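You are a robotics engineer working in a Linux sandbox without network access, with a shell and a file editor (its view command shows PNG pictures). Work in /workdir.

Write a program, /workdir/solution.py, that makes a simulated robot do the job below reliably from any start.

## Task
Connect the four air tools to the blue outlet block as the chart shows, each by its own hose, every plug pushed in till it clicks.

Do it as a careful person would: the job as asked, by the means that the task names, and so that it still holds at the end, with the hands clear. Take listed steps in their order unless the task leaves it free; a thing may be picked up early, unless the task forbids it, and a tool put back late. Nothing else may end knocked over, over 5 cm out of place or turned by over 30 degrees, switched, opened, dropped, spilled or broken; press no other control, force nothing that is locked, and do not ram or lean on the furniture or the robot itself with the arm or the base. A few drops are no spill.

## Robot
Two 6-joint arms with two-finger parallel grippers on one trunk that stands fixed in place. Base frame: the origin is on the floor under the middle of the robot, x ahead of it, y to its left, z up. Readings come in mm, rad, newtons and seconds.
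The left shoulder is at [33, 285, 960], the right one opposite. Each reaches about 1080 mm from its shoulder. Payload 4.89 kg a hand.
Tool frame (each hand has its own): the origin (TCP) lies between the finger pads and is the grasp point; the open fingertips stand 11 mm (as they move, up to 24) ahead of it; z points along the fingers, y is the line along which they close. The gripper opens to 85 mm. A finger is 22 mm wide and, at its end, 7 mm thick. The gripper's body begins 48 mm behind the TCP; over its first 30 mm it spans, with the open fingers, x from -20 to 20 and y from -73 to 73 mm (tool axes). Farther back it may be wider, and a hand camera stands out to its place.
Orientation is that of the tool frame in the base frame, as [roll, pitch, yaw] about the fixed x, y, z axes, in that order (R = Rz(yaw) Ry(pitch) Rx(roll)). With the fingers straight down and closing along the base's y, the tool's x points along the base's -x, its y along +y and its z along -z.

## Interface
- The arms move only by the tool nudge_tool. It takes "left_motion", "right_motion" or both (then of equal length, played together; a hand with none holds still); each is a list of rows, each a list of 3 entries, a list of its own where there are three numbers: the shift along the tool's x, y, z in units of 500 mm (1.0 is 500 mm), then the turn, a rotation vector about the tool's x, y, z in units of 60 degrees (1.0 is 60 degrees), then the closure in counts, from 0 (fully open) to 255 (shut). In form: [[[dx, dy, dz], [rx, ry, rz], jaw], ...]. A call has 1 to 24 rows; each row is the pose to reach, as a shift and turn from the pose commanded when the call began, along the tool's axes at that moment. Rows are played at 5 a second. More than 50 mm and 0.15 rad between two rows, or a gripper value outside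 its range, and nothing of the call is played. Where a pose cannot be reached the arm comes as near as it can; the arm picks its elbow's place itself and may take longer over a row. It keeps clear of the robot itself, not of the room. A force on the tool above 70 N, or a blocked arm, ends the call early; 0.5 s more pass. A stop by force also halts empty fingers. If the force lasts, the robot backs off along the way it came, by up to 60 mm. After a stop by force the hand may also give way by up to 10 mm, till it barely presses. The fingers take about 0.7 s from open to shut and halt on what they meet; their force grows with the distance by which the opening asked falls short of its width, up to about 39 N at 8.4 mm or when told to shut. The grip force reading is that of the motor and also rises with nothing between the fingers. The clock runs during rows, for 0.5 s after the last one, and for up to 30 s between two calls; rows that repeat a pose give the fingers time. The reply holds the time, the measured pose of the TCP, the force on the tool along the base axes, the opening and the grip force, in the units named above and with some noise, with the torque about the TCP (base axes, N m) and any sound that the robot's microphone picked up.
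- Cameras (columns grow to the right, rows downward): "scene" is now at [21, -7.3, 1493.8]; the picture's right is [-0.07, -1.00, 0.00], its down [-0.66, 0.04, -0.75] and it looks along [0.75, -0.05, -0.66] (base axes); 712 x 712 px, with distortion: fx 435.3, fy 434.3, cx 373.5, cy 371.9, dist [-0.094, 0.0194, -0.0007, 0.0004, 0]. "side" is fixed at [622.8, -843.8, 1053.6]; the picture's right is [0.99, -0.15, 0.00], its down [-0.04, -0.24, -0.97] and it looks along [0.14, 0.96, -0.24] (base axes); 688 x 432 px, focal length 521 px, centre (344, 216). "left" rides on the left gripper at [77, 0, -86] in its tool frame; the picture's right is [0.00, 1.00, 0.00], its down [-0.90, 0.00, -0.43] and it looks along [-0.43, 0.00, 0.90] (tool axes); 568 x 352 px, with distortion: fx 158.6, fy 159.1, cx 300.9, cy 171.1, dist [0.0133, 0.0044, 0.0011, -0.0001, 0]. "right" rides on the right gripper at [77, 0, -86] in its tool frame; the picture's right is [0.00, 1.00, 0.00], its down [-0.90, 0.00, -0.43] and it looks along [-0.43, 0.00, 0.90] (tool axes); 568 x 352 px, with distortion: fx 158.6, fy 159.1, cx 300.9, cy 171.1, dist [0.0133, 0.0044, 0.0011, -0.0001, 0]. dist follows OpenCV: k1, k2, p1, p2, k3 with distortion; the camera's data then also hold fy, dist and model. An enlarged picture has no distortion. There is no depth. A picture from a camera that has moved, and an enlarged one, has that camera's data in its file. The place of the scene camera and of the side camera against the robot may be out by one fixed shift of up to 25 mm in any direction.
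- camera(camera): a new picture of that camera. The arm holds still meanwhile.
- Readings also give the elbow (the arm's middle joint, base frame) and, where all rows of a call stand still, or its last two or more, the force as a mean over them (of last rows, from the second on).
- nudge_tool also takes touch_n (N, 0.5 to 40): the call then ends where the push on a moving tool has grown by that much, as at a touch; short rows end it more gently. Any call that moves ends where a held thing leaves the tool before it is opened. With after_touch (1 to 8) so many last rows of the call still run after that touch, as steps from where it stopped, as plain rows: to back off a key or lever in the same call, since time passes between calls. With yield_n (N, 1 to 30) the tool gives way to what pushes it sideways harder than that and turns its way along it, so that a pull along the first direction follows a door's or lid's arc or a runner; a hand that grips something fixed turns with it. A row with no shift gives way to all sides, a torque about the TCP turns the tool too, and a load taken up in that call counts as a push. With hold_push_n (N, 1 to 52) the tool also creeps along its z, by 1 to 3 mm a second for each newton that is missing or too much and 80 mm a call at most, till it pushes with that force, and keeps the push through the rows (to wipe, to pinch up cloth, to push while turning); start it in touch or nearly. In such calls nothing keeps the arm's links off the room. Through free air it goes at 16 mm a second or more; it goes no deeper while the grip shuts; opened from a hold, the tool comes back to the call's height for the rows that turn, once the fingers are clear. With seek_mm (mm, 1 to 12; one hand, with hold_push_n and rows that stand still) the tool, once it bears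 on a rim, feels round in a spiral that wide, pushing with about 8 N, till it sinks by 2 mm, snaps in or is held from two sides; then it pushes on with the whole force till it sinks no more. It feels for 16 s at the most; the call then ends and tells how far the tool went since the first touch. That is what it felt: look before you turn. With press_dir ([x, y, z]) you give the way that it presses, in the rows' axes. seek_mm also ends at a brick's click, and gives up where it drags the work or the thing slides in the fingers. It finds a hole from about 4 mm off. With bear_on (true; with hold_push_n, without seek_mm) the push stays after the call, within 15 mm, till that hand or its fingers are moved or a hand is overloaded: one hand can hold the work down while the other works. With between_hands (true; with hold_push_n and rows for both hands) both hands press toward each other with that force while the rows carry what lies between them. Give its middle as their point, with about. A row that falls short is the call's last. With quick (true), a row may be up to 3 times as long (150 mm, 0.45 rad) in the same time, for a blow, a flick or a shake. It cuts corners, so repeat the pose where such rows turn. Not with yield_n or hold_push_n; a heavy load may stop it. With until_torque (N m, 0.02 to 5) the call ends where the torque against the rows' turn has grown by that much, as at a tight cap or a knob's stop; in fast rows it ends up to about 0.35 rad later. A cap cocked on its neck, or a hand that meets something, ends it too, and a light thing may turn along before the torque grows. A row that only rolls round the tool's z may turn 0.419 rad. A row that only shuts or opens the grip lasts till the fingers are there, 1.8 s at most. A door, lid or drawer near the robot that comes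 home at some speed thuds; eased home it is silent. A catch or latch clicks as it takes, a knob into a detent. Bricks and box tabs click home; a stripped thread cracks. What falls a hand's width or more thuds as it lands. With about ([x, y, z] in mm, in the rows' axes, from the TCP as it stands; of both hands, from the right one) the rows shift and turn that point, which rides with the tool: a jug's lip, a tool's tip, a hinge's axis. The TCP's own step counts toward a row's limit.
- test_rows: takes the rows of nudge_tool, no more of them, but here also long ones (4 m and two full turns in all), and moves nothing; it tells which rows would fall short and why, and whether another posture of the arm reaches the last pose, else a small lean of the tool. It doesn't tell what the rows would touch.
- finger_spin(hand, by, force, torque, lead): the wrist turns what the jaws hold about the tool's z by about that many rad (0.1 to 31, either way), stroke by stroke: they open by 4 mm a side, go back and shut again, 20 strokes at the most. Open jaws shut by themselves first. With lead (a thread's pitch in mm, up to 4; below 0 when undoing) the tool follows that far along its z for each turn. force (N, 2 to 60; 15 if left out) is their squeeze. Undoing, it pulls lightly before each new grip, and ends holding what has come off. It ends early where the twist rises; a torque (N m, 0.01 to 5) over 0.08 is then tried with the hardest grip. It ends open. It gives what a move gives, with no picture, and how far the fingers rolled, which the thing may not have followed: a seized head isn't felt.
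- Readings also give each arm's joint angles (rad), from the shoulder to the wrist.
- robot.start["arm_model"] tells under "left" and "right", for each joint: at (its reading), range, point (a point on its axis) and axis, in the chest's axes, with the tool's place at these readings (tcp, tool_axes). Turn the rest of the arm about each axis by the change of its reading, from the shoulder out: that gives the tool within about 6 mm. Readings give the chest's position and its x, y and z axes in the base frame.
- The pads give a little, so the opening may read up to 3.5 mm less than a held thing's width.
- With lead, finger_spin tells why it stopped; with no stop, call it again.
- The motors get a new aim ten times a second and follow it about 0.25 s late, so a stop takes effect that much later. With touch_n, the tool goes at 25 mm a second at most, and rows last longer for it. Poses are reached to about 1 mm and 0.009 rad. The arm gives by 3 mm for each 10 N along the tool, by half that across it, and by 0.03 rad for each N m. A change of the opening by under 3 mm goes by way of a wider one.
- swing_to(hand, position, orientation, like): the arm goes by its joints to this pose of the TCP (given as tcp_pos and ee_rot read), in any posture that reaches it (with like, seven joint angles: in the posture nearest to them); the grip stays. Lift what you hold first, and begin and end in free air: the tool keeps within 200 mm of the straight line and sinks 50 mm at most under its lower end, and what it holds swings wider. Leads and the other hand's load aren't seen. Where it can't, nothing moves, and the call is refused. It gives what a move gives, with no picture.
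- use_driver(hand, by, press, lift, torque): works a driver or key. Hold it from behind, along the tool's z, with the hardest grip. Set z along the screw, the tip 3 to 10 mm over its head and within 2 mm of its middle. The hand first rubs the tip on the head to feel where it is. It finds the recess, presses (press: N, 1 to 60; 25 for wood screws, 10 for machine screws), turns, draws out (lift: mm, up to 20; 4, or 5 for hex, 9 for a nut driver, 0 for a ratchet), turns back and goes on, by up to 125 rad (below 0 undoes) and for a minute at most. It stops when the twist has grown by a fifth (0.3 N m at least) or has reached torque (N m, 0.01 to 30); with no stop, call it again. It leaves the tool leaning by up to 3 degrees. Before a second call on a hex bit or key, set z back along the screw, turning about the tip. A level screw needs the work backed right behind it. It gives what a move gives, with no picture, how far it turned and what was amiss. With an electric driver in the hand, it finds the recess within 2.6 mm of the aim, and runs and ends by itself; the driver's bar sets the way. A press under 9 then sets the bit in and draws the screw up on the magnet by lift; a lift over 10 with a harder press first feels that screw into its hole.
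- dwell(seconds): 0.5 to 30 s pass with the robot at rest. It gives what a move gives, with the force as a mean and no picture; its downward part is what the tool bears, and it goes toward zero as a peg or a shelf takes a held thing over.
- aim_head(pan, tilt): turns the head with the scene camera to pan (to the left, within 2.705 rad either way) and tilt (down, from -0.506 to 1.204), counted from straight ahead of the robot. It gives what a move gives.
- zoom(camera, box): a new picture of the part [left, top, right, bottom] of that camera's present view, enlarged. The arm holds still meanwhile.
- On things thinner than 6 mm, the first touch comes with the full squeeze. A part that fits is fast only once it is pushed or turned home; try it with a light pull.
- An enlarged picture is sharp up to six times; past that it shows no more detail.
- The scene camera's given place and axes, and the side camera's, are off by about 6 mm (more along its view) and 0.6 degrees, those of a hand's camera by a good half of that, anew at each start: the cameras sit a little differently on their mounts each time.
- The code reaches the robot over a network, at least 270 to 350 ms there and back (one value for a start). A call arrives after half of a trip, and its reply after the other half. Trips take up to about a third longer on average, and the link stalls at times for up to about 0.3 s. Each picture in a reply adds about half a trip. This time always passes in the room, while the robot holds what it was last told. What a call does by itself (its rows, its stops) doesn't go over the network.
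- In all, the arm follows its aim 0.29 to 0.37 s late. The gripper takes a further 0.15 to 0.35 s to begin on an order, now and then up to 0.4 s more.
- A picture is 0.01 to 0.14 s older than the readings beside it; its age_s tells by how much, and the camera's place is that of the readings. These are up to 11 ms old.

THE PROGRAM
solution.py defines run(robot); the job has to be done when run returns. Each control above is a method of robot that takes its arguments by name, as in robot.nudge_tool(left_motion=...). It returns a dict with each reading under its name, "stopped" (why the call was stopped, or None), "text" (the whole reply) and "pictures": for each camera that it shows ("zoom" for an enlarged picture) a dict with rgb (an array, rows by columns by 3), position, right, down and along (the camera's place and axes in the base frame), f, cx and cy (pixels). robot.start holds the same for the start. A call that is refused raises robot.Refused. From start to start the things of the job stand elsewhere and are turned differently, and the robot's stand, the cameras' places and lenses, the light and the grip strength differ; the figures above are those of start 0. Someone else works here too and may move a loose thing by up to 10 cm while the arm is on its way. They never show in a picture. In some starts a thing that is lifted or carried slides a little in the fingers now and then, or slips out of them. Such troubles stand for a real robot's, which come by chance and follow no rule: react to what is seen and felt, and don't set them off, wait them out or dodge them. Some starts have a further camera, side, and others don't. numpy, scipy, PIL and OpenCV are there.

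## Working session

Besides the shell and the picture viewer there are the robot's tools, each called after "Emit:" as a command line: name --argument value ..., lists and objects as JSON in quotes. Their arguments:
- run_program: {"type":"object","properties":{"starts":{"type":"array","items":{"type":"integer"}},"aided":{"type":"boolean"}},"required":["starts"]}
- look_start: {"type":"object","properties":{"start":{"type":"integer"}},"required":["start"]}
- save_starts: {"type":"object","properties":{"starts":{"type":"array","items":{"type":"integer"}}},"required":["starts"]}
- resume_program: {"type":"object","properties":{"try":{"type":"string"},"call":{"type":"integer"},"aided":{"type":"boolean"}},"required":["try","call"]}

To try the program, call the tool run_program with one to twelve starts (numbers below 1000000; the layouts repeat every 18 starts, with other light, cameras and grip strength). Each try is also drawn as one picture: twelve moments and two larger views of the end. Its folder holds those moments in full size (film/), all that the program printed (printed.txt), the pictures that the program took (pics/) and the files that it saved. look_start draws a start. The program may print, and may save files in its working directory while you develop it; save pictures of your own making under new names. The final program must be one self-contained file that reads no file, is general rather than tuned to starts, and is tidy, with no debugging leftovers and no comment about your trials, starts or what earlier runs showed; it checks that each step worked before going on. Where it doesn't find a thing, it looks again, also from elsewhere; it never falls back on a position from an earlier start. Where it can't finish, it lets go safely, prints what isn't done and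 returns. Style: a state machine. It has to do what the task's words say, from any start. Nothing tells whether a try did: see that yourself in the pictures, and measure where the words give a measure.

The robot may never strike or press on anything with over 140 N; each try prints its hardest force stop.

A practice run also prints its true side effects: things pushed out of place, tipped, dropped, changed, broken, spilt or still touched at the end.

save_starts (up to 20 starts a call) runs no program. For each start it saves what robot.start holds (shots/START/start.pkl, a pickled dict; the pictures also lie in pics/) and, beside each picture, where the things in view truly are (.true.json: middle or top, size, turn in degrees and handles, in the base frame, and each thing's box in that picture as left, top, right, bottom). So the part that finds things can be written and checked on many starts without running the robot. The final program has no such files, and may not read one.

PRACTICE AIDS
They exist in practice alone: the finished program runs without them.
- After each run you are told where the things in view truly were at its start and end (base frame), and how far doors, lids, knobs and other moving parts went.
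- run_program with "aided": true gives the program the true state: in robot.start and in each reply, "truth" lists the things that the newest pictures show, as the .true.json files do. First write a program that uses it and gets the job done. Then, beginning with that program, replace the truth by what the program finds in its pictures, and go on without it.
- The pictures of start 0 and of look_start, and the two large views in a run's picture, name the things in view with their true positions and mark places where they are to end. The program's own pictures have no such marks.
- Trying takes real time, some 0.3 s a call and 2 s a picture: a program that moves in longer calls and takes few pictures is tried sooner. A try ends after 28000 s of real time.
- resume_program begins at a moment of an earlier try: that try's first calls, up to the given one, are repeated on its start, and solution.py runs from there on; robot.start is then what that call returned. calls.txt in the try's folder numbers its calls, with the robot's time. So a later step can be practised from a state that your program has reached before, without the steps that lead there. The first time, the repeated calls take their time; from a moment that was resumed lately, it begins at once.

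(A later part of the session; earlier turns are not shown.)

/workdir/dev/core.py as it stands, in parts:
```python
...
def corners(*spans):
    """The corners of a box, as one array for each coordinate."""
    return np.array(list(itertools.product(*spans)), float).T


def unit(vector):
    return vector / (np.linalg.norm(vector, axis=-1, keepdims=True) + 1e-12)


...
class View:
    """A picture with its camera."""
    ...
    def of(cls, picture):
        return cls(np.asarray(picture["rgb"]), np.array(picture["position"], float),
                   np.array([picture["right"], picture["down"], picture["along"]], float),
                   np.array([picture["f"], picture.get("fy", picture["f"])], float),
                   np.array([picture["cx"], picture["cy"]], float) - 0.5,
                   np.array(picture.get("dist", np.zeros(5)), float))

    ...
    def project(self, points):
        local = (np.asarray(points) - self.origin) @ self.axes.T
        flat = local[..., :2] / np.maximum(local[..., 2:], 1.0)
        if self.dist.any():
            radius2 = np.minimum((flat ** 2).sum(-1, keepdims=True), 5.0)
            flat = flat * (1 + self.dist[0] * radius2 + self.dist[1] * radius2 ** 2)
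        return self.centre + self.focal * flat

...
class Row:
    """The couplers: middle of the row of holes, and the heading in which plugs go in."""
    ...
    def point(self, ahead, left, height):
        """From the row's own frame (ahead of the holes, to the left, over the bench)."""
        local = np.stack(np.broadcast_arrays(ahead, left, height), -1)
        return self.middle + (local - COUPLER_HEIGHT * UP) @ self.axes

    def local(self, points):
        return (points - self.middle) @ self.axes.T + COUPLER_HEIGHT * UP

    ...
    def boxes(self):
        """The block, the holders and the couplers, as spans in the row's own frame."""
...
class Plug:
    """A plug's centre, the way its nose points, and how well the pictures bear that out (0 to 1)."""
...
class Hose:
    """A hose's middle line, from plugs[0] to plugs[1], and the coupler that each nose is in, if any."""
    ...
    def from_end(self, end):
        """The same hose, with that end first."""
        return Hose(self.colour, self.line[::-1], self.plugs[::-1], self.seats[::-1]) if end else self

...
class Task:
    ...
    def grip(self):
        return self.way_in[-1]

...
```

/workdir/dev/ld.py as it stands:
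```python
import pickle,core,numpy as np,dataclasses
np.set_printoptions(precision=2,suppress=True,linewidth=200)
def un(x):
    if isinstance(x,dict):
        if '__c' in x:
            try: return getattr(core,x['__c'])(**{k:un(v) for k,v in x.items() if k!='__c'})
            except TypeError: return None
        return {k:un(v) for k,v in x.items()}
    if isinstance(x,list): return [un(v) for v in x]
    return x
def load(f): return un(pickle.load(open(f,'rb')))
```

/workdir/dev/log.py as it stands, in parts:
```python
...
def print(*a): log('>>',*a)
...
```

```bash
cd /workdir/dev; export OMP_NUM_THREADS=1; cat > x2.py <<'E'
from ld import *
from core import *
import json,cv2
D=load('../runs/013_start33/d.pkl'); S=[d for d in D if d['kind']=='survey']; row=S[0]['row']
ims=[]
for n in ('013','014','020','021'):
    j=json.load(open(f'../runs/013_start33/pics/{n}_zoom.json')); im=cv2.imread(f'../runs/013_start33/pics/{n}_zoom.png')
    j['rgb']=im; v=View.of(j)
    im=im.copy()
    for b in row.boxes():
        P=row.point(*corners(*b)); px=v.project(P)
        for i in range(8):
            for k in (1,2,4):
                if not i&k: cv2.line(im,tuple(px[i].round().astype(int)),tuple(px[i|k].round().astype(int)),(255,0,255),1)
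    ims.append(cv2.resize(cv2.rotate(im,cv2.ROTATE_180),(800,496)))
cv2.imwrite('a.png',np.vstack([np.hstack(ims[:2]),np.hstack(ims[2:])]))
E
python x2.py; grep -B9 -A3 "passed" ../runs/013_start31/log.txt | cut -c1-220
```

```text
-- survey c61 t106
    yellow 62  [None, None] [-31.1 155.    7. ] y74 q0.77 [ -87.3 -317.2    7. ] y-89 q0.73
    blue 62  [None, None] [-161.3 -360.6    7. ] y-87 q0.73 [-188.7  117.1    7. ] y91 q0.70
    red 62  [None, None] [-68.4 316.7   7.3] y90 q0.76 [ -83.8 -160.2    7. ] y-86 q0.61
    green 62  [None, None] [-130.  -311.9    7. ] y-87 q0.74 [-142.5  167.5    7. ] y90 q0.73
-- choose c67 t112
   TASK yellow 1 left tilt 0 hose [-39.1 124.1  25.6]   RELOC to [-119.2  183.9   25.6]
-- approach c67 t112
-- take c69 t118
   c70 t122 l 12 {'touch_n': 8.0} [793.9 131.6 767. ] e [ 0.4 -2.4  3.7] F [-0.3 -0.9  0. ] gap 14.2 stopped in row 12 (left hand): the force on the tool passed   
   c71 t124 l 2  [793.3 133.9 766.9] e [-0.2 -0.1 -0.3] F [-0.4 -0.2 -0.6] gap 14.2   
   c72 t126 l 3  [793.3 133.8 766.9] e [-0.2 -0.2 -0.3] F [ 0.2 -0.   0.4] gap 4.2   
   place [-0.1 -0.  21.4] grip 30.9
```

View /workdir/dev/a.png

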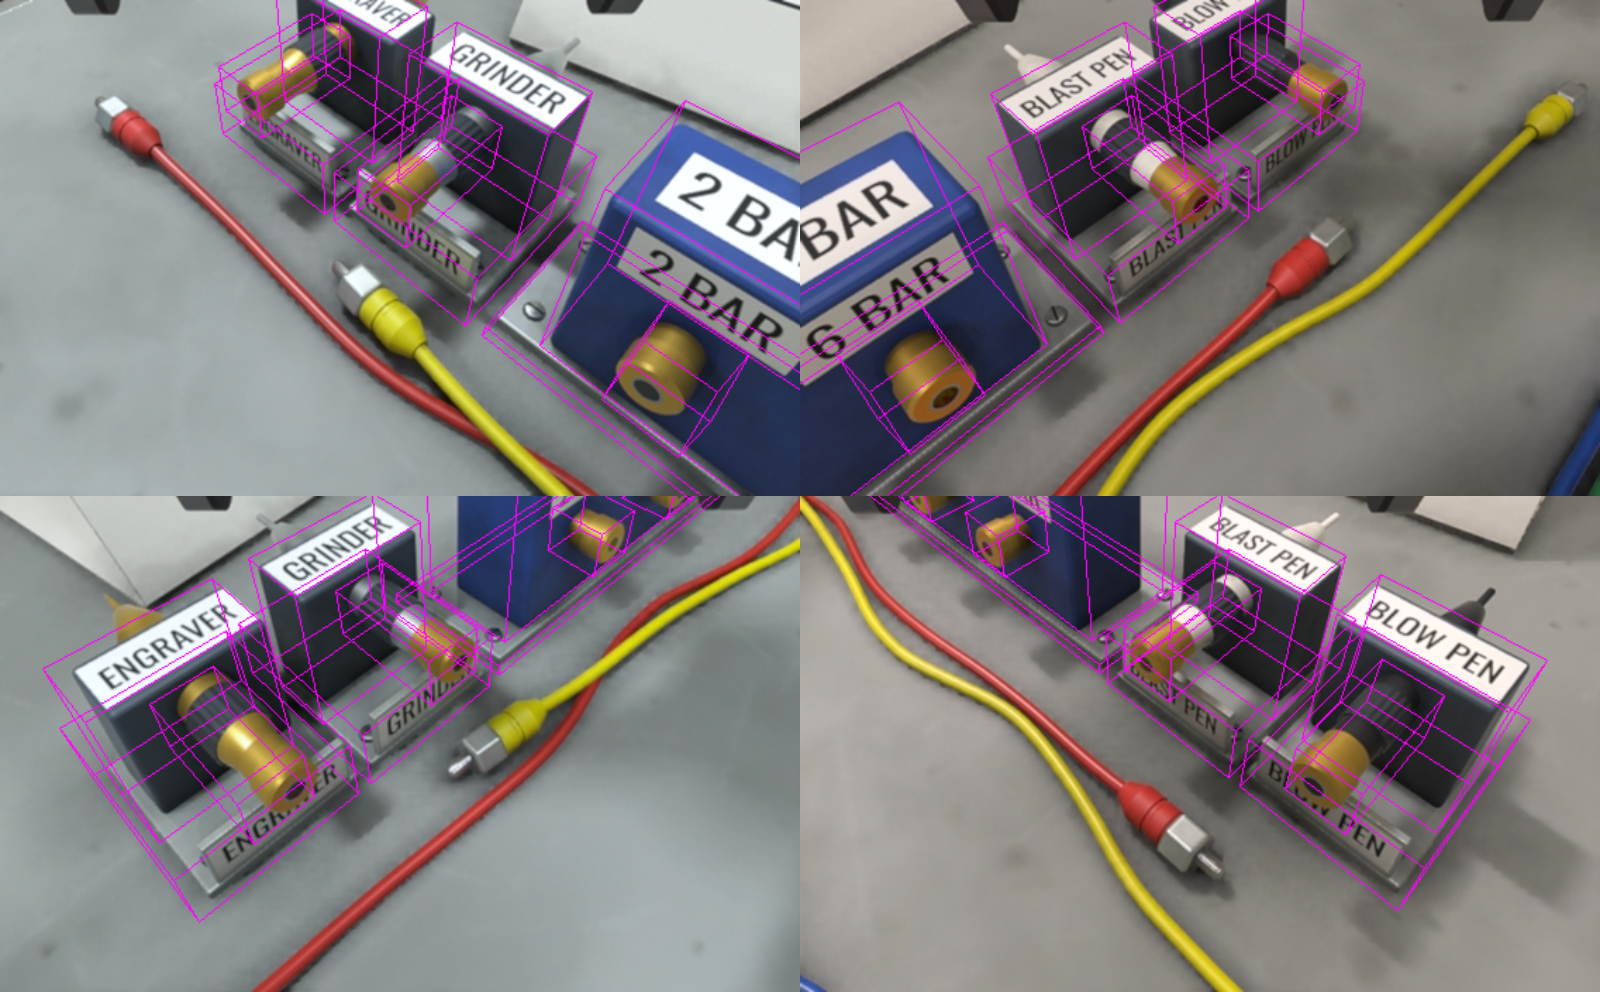

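```bash
cd /workdir/dev; export OMP_NUM_THREADS=1; cat > events.py <<'E'
from ld import *
from core import *
import glob,pickle
EV=[];ST=[]
for f in sorted(glob.glob('../runs/01[23]_start*/d.pkl')):
    D=load(f); S=[]
    for d in D:
        if d['kind']=='survey': d.pop('views'); S.append([d,None])
        if d['kind']=='task': S[-1][1]=d['task']
    name=f.split('/')[2]
    for i,(d,t) in enumerate(S):
        ST.append(dict(name=f'{int(name[:3])}.{name[9:]}:{i}',row=(d['row'].middle,d['row'].yaw,d['row'].offsets),hoses=[(h.colour,h.line,[(p.centre,p.yaw,p.pitch,p.quality) for p in h.plugs],h.seats) for h in d['hoses']],
           task=t and dict(colour=t.hose.colour,coupler=t.coupler,line=t.hose.line,seats=t.hose.seats,on_boot=t.on_boot,grip=t.grip.tcp,end=t.path and t.path[-1].tcp)))
pickle.dump(ST,open('states.pkl','wb')); print(len(ST))
E
python events.py
cat > st.py <<'E'
import pickle,numpy as np
from core import *
np.set_printoptions(precision=1,suppress=True,linewidth=200)
CON={'yellow':[1,5],'blue':[4,7],'red':[0,3],'green':[2,6]}
SH={'left':np.array([33,285,960.]),'right':np.array([33,-285,960.])}
def states(f='states.pkl'):
    out=[]
    for s in pickle.load(open(f,'rb')):
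        out.append(dict(name=s['name'],row=Row(*s['row']),hoses=[Hose(c,l,[Plug(*p) for p in ps],se) for c,l,ps,se in s['hoses']],task=s['task']))
    return out
E
cat > x3.py <<'E'
from st import *
S=states(); P=[]
for a,b in zip(S,S[1:]):
    t=a['task']
    if not t or t['end'] is not None or t['seats'][0] is not None or b['name'].endswith(':0'): continue
    h=[h for h in b['hoses'] if h.colour==t['colour'] and h.whole and t['coupler'] in h.seats]
    if not h: continue
    h=h[0].from_end(h[0].seats.index(t['coupler'])); row=a['row']
    P.append((a['name'],row.offsets[t['coupler']],row.local(t['line']),row.local(h.line),t['seats'][1] is not None))
pickle.dump(P,open('conn.pkl','wb'))
for n,y,old,new,full in P:
    if not full:
        c=np.array([-60,y]); print(n,'y %.0f'%y,'from',old[0,:2],'far',old[-1,:2],'moved',new[-1,:2]-old[-1,:2],'chord %.0f -> %.0f'%(np.linalg.norm(old[-1,:2]-c),np.linalg.norm(new[-1,:2]-c)),'belly',new[new[:,0].argmin(),:2])
print([ (round(new[:,0].min())) for n,y,old,new,full in P if full])
E
python x3.py
```

```text
340
12.21:0 y 25 from [-65. -69.] far [ 61.9 391.1] moved [-5.9  5.7] chord 386 -> 389 belly [-97.9  79.5]
12.21:1 y -25 from [-187.1  159.1] far [-175.7 -321.2] moved [  7.1 -37.1] chord 318 -> 350 belly [-217.1 -211. ]
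12.21:2 y -75 from [  16.7 -343.1] far [-96.9 121.3] moved [ 20.2 114.5] chord 200 -> 311 belly [-200.6   60.8]
12.21:3 y -160 from [ -85.1 -276.1] far [-37.4 197.5] moved [-16.3  16.9] chord 359 -> 375 belly [-149.3  -51.3]
12.22:0 y -25 from [-101.   281.1] far [-182.9 -191.7] moved [ -8.6 -52.6] chord 207 -> 256 belly [-233.2  -95.4]
12.22:1 y 75 from [-187.8  205.8] far [ -54.6 -247.4] moved [  7.1 -10.9] chord 322 -> 333 belly [-159.   -23.3]
12.22:2 y 160 from [-151.7  196. ] far [-127.4 -280.8] moved [-3.8 37.8] chord 446 -> 409 belly [-146.7 -112.7]
12.22:3 y 225 from [  2.1 302.6] far [ -47.5 -172.7] moved [3.  3.7] chord 398 -> 394 belly [-120.6  147.6]
12.23:0 y -25 from [-177.8  234.3] far [-185.7 -245.7] moved [ -1.4 -84.2] chord 254 -> 330 belly [-241.9 -187. ]
12.23:1 y 75 from [-130.6  167.3] far [-170.7 -311.3] moved [  4.7 -11.1] chord 402 -> 412 belly [-170.1 -141.9]
12.23:5 y 160 from [-70.4 251.7] far [  -4.5 -150.8] moved [-0.  -0.4] chord 316 -> 317 belly [-167.7   51.4]
12.23:7 y 226 from [-97.2 189.8] far [ -38. -283.] moved [-10.   93.9] chord 509 -> 415 belly [-105.   133.9]
12.24:0 y -25 from [-180.5  158.8] far [-156.6 -320.7] moved [  6.6 -42.5] chord 311 -> 350 belly [-201.9 -209.5]
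12.24:1 y 25 from [ -80.9 -152.6] far [-83.3 327.1] moved [ 1.7 46.7] chord 303 -> 349 belly [-142.    60.4]
12.24:2 y -75 from [  -2.  -353.9] far [-23.1 124.1] moved [20.  70.1] chord 203 -> 276 belly [-168.9  -40.1]
12.24:4 y 75 from [-128.4  313.2] far [-148.9 -165.9] moved [  9.3 -50.1] chord 257 -> 302 belly [-239.5  -68.2]
12.25:0 y -25 from [-179.6  167.5] far [ -81.7 -299.3] moved [ -3.2 -48.7] chord 275 -> 324 belly [-174.3  -65.3]
12.25:2 y -25 from [-78.9  12.2] far [ -74.9 -460.2] moved [-14.7  31.5] chord 435 -> 405 belly [-129.8 -142.4]
12.25:3 y 75 from [-72.5 270.8] far [-136.6 -203.9] moved [  2.2 -44.5] chord 289 -> 332 belly [-221.4  -73.2]
12.25:4 y 225 from [-135.4  337.8] far [   1.6 -118.5] moved [0.1 2.2] chord 349 -> 347 belly [-138.2  166.7]
12.25:9 y -75 from [ -76.8 -521.3] far [-151.2  -57.4] moved [ 4.4 -3.8] chord 93 -> 88 belly [-223.3 -203.1]
12.26:0 y 75 from [-169.3  267.2] far [-141.1 -211.7] moved [ 12.1 -46.9] chord 298 -> 341 belly [-210.9  -82.5]
12.26:1 y -25 from [-54.1 342.5] far [ -29.8 -129.1] moved [  7.  -69.2] chord 108 -> 177 belly [-204.8  -38.6]
12.26:2 y -75 from [   0.3 -294.8] far [-43.6 180.5] moved [23.1 64.4] chord 256 -> 322 belly [-163.9   81.4]
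12.26:6 y 225 from [-58.5  30.7] far [-153.1 -404.4] moved [-36.3 219.1] chord 636 -> 430 belly [-189.4 -185.3]
13.23:4 y 25 from [ -59.5 -109.9] far [-60.2 367.8] moved [ 7.2 24.3] chord 343 -> 367 belly [-129.6   91.6]
13.23:6 y -25 from [-177.5  117.4] far [-140.6 -360.7] moved [  5.1 -32.9] chord 345 -> 376 belly [-163.8 -114. ]
13.23:7 y 75 from [-130.4  166.9] far [-170.6 -311.3] moved [-3.  -5.3] chord 402 -> 408 belly [-175.5 -144.6]
13.23:10 y -75 from [ -51.8 -116.7] far [-160.7  338.4] moved [ 0.7 -8. ] chord 426 -> 418 belly [-160.   330.5]
13.25:7 y 25 from [ -72.6 -108.2] far [-120.2  362.6] moved [-1.1  8.7] chord 343 -> 352 belly [-157.5   72. ]
13.25:8 y -25 from [-178.8  112.6] far [-111.  -361.1] moved [  8.6 -25.3] chord 340 -> 364 belly [-160.6 -103.2]
13.25:9 y -75 from [ -70.1 -380.8] far [-135.7   87.4] moved [ 50.9 167.9] chord 179 -> 331 belly [-171.6   38.7]
13.25:10 y -160 from [-143.2 -295.1] far [-124.3  173.7] moved [-6.5 -0.6] chord 340 -> 341 belly [-197.9  -53.6]
13.26:5 y 25 from [ -60.1 -274.4] far [ -4.8 199.7] moved [12.3 76.5] chord 183 -> 260 belly [-149.9   20.5]
13.26:6 y -25 from [-75.8 109.2] far [-111.1 -366.4] moved [ -0.5 -26.9] chord 345 -> 372 belly [-160.7 -107.5]
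13.26:12 y 75 from [-164.4  178.2] far [-138.4 -300.6] moved [  0.6 -11. ] chord 384 -> 394 belly [-171.7 -119.3]
13.26:13 y -75 from [ -67.4 -168.5] far [-117.9  299.8] moved [-7.3  9.7] chord 379 -> 390 belly [-141.6   98.9]
13.27:4 y -25 from [-187.9  117.6] far [-160.  -360.4] moved [  5.  -27.7] chord 350 -> 375 belly [-187.9 -237. ]
13.27:5 y 25 from [ -89.5 -116.3] far [-120.1  360.8] moved [-1.8 25.8] chord 341 -> 367 belly [-140.9   82.9]
13.27:6 y -75 from [ -61.  -179.2] far [-49.5 299.5] moved [ 2.7 12. ] chord 375 -> 387 belly [-120.7  -21.8]
13.27:10 y 75 from [-120.2  123.8] far [-117.4 -342. ] moved [-11.3  37.7] chord 421 -> 386 belly [-169.6 -105.3]
13.28:12 y -75 from [ -99.5 -183.6] far [-148.7  291.9] moved [-4.1 23.8] chord 378 -> 402 belly [-152.8  315.7]
13.28:19 y -25 from [-139.4   72.2] far [ -52.8 -396.5] moved [ -6. -23.] chord 371 -> 394 belly [-121.2 -119.8]
13.28:21 y 75 from [-104.   155.1] far [ -93.2 -324.6] moved [-8. -2.] chord 401 -> 404 belly [-130.6 -117.5]
13.29:2 y 25 from [ -58.1 -110.7] far [-120.3  361.8] moved [ 2.7 40.9] chord 342 -> 382 belly [-154.   116.7]
13.29:3 y -25 from [-121.5  125.2] far [-109.5 -353. ] moved [  7. -21.] chord 332 -> 352 belly [-165.  -101.1]
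13.29:4 y 75 from [-174.9  176.5] far [-158.4 -300.8] moved [  0.4 -11.4] chord 388 -> 399 belly [-179. -127.]
13.29:5 y -75 from [ -78.8 -156.5] far [-65.3 320.7] moved [0.7 7. ] chord 396 -> 403 belly [-114.3   -3.1]
13.30:5 y 25 from [-127.7 -107.4] far [-70.5 365.9] moved [16.6 32.1] chord 341 -> 373 belly [-141.5  114.3]
13.30:6 y -25 from [-189.5  115.8] far [-140.4 -360.7] moved [  7.9 -28.3] chord 345 -> 371 belly [-180.1 -178. ]
13.30:7 y 75 from [-161.8  168.3] far [-180.1 -309.8] moved [-1.7 -6.9] chord 403 -> 410 belly [-183.8 -279.9]
13.30:8 y -75 from [ -70.6 -176.3] far [-112.4  301.8] moved [-5.4 26.6] chord 381 -> 408 belly [-125.5   24.2]
13.31:5 y 25 from [ -77.8 -156.7] far [-68.2 317.6] moved [-0.8 89.4] chord 293 -> 382 belly [-137.6  111.5]
13.31:7 y -25 from [-188.8  117.2] far [-161.2 -360.6] moved [  4.9 -24.9] chord 351 -> 373 belly [-189.1 -234.1]
13.31:8 y -75 from [ -87.5 -260.7] far [-115.6  217.2] moved [25.1 63.7] chord 298 -> 357 belly [-157.7    2.2]
13.31:10 y 75 from [-162.   149.3] far [-129.2 -328.6] moved [-1.7  9.2] chord 410 -> 401 belly [-160.2 -125.2]
13.32:6 y 25 from [ -61.2 -116.7] far [-80.7 361. ] moved [-0.4 60.3] chord 337 -> 397 belly [-133.5  121.4]
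13.32:8 y -75 from [ -68.4 -176.4] far [-119.4  300.3] moved [-0.7  4.7] chord 380 -> 384 belly [-132.   -23.1]
13.32:10 y -160 from [-185.4 -308.5] far [-160.5  170. ] moved [ 5.9 25.9] chord 345 -> 368 belly [-186.9  -51.5]
13.32:15 y -25 from [-210.   105.9] far [-138.3 -360.2] moved [ 11.8 -40.6] chord 344 -> 382 belly [-159.7 -250.9]
13.33:12 y -25 from [-198.5   96.3] far [ -85.1 -368. ] moved [ 7.  -7.1] chord 344 -> 351 belly [-165.6 -110.8]
13.33:13 y 25 from [ -81.4 -115.4] far [-62.8 327.7] moved [-7.7  4. ] chord 303 -> 307 belly [-155.5   38.6]
13.33:14 y -75 from [ -93.2 -176.5] far [-93.  294.8] moved [-0.6 -3.3] chord 371 -> 368 belly [-150.    96.9]
13.33:17 y 75 from [-148.4  174.9] far [-144.7 -301.5] moved [-0.3  7.2] chord 386 -> 379 belly [-173.6  -53.4]
13.34:20 y 160 from [-109.4  233.9] far [ -77.7 -238.9] moved [7.1 1.9] chord 399 -> 397 belly [-134.6   45.2]
13.34:22 y 25 from [ -46.9 -117.9] far [-69.2 360.3] moved [12.2 41.6] chord 335 -> 377 belly [-141.1  116.8]
13.35:5 y 25 from [-102.  -116.5] far [-118.8  360.4] moved [ 3.6 35. ] chord 341 -> 375 belly [-151.4  102.4]
13.35:6 y -25 from [-197.1  115.4] far [-159.9 -361. ] moved [  5.4 -24.2] chord 351 -> 372 belly [-187.6 -243.1]
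13.35:7 y -75 from [ -48.4 -234. ] far [-137.9  236.7] moved [-21.  53.] chord 321 -> 378 belly [-159.   289.7]
13.35:12 y 75 from [-178.2  204.4] far [-131.4 -264.9] moved [ -1.2 -18.7] chord 347 -> 366 belly [-190.5  -98.2]
[-189, -189, -188, -175, -184, -191, -187, -173, -187, -189, -160, -187, -180, -186, -160, -192, -177, -187, -193, -183, -170, -187, -191, -190, -192, -190, -187, -186, -167, -190, -184, -170, -189, -187, -187, -171, -188, -188, -188, -203, -188, -187, -188, -191, -187, -186, -187, -189, -180, -164, -188, -189, -191, -186, -181, -191]
```

```bash
cd /workdir; cp -r src old/src_013; cd dev; export OMP_NUM_THREADS=1; cat > x4.py <<'E'
from st import *
from scipy.optimize import minimize
P=pickle.load(open('conn.pkl','rb'))
t=np.linspace(0,1,40)[:,None]
def curve(y,old,full,q):
    near=np.array([-12.,y]); far=old[-1,:2]
    if not full:
        chord=np.linalg.norm(far-[-60,y]); far=far+unit(old[-1,:2]-old[-20,:2])*(405-chord)*(0.42 if chord<405 else 1)
    bulge=np.arange(0,400,5.)[:,None,None]*[1,0]
    a=near-bulge*(1 if full else q[0])-(0 if full else np.array([q[1],0]))
    b=far-bulge*(1 if full else q[2])+(0 if full else q[3]*(near-far))
    L=(1-t)**3*near+3*(1-t)**2*t*a+3*(1-t)*t*t*b+t**3*far
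    return L[np.abs(np.linalg.norm(np.diff(L,axis=1),axis=2).sum(1)-q[4]).argmin()]
def err(q,full=False):
    E=[]
    for n,y,old,new,f in P:
        if f==full:
            c=curve(y,old,f,q); c=np.vstack([c,(c[1:]+c[:-1])/2]); E.append(cKDTree(c).query(new[:,:2])[0].mean())
    return np.array(E)
for q in ([1,0,1,0,470],[1,0,1,0.5,470],[1,0,1,0.8,470],[1,0,1,1,470],[1,0,.5,.5,470],[1,0,.5,.8,470],[1,0,1,.7,480],[1,0,1,.7,460],[1,0,0,0,470],[1,0,.7,.7,470]): print(q,err(q).mean().round(1),np.percentile(err(q),90).round(1))
for L in (460,470,480): print(L,err([0,0,0,0,L],True).mean())
E
python x4.py
```

```text
[1, 0, 1, 0, 470] 27.3 36.7
[1, 0, 1, 0.5, 470] 17.1 28.7
[1, 0, 1, 0.8, 470] 12.4 22.1
[1, 0, 1, 1, 470] 13.6 20.3
[1, 0, 0.5, 0.5, 470] 13.0 22.9
[1, 0, 0.5, 0.8, 470] 13.6 19.7
[1, 0, 1, 0.7, 480] 14.7 26.0
[1, 0, 1, 0.7, 460] 14.0 24.6
[1, 0, 0, 0, 470] 14.3 25.2
[1, 0, 0.7, 0.7, 470] 12.4 22.1
460 8.867713636544535
470 8.80541228078774
480 9.266435500881041
```

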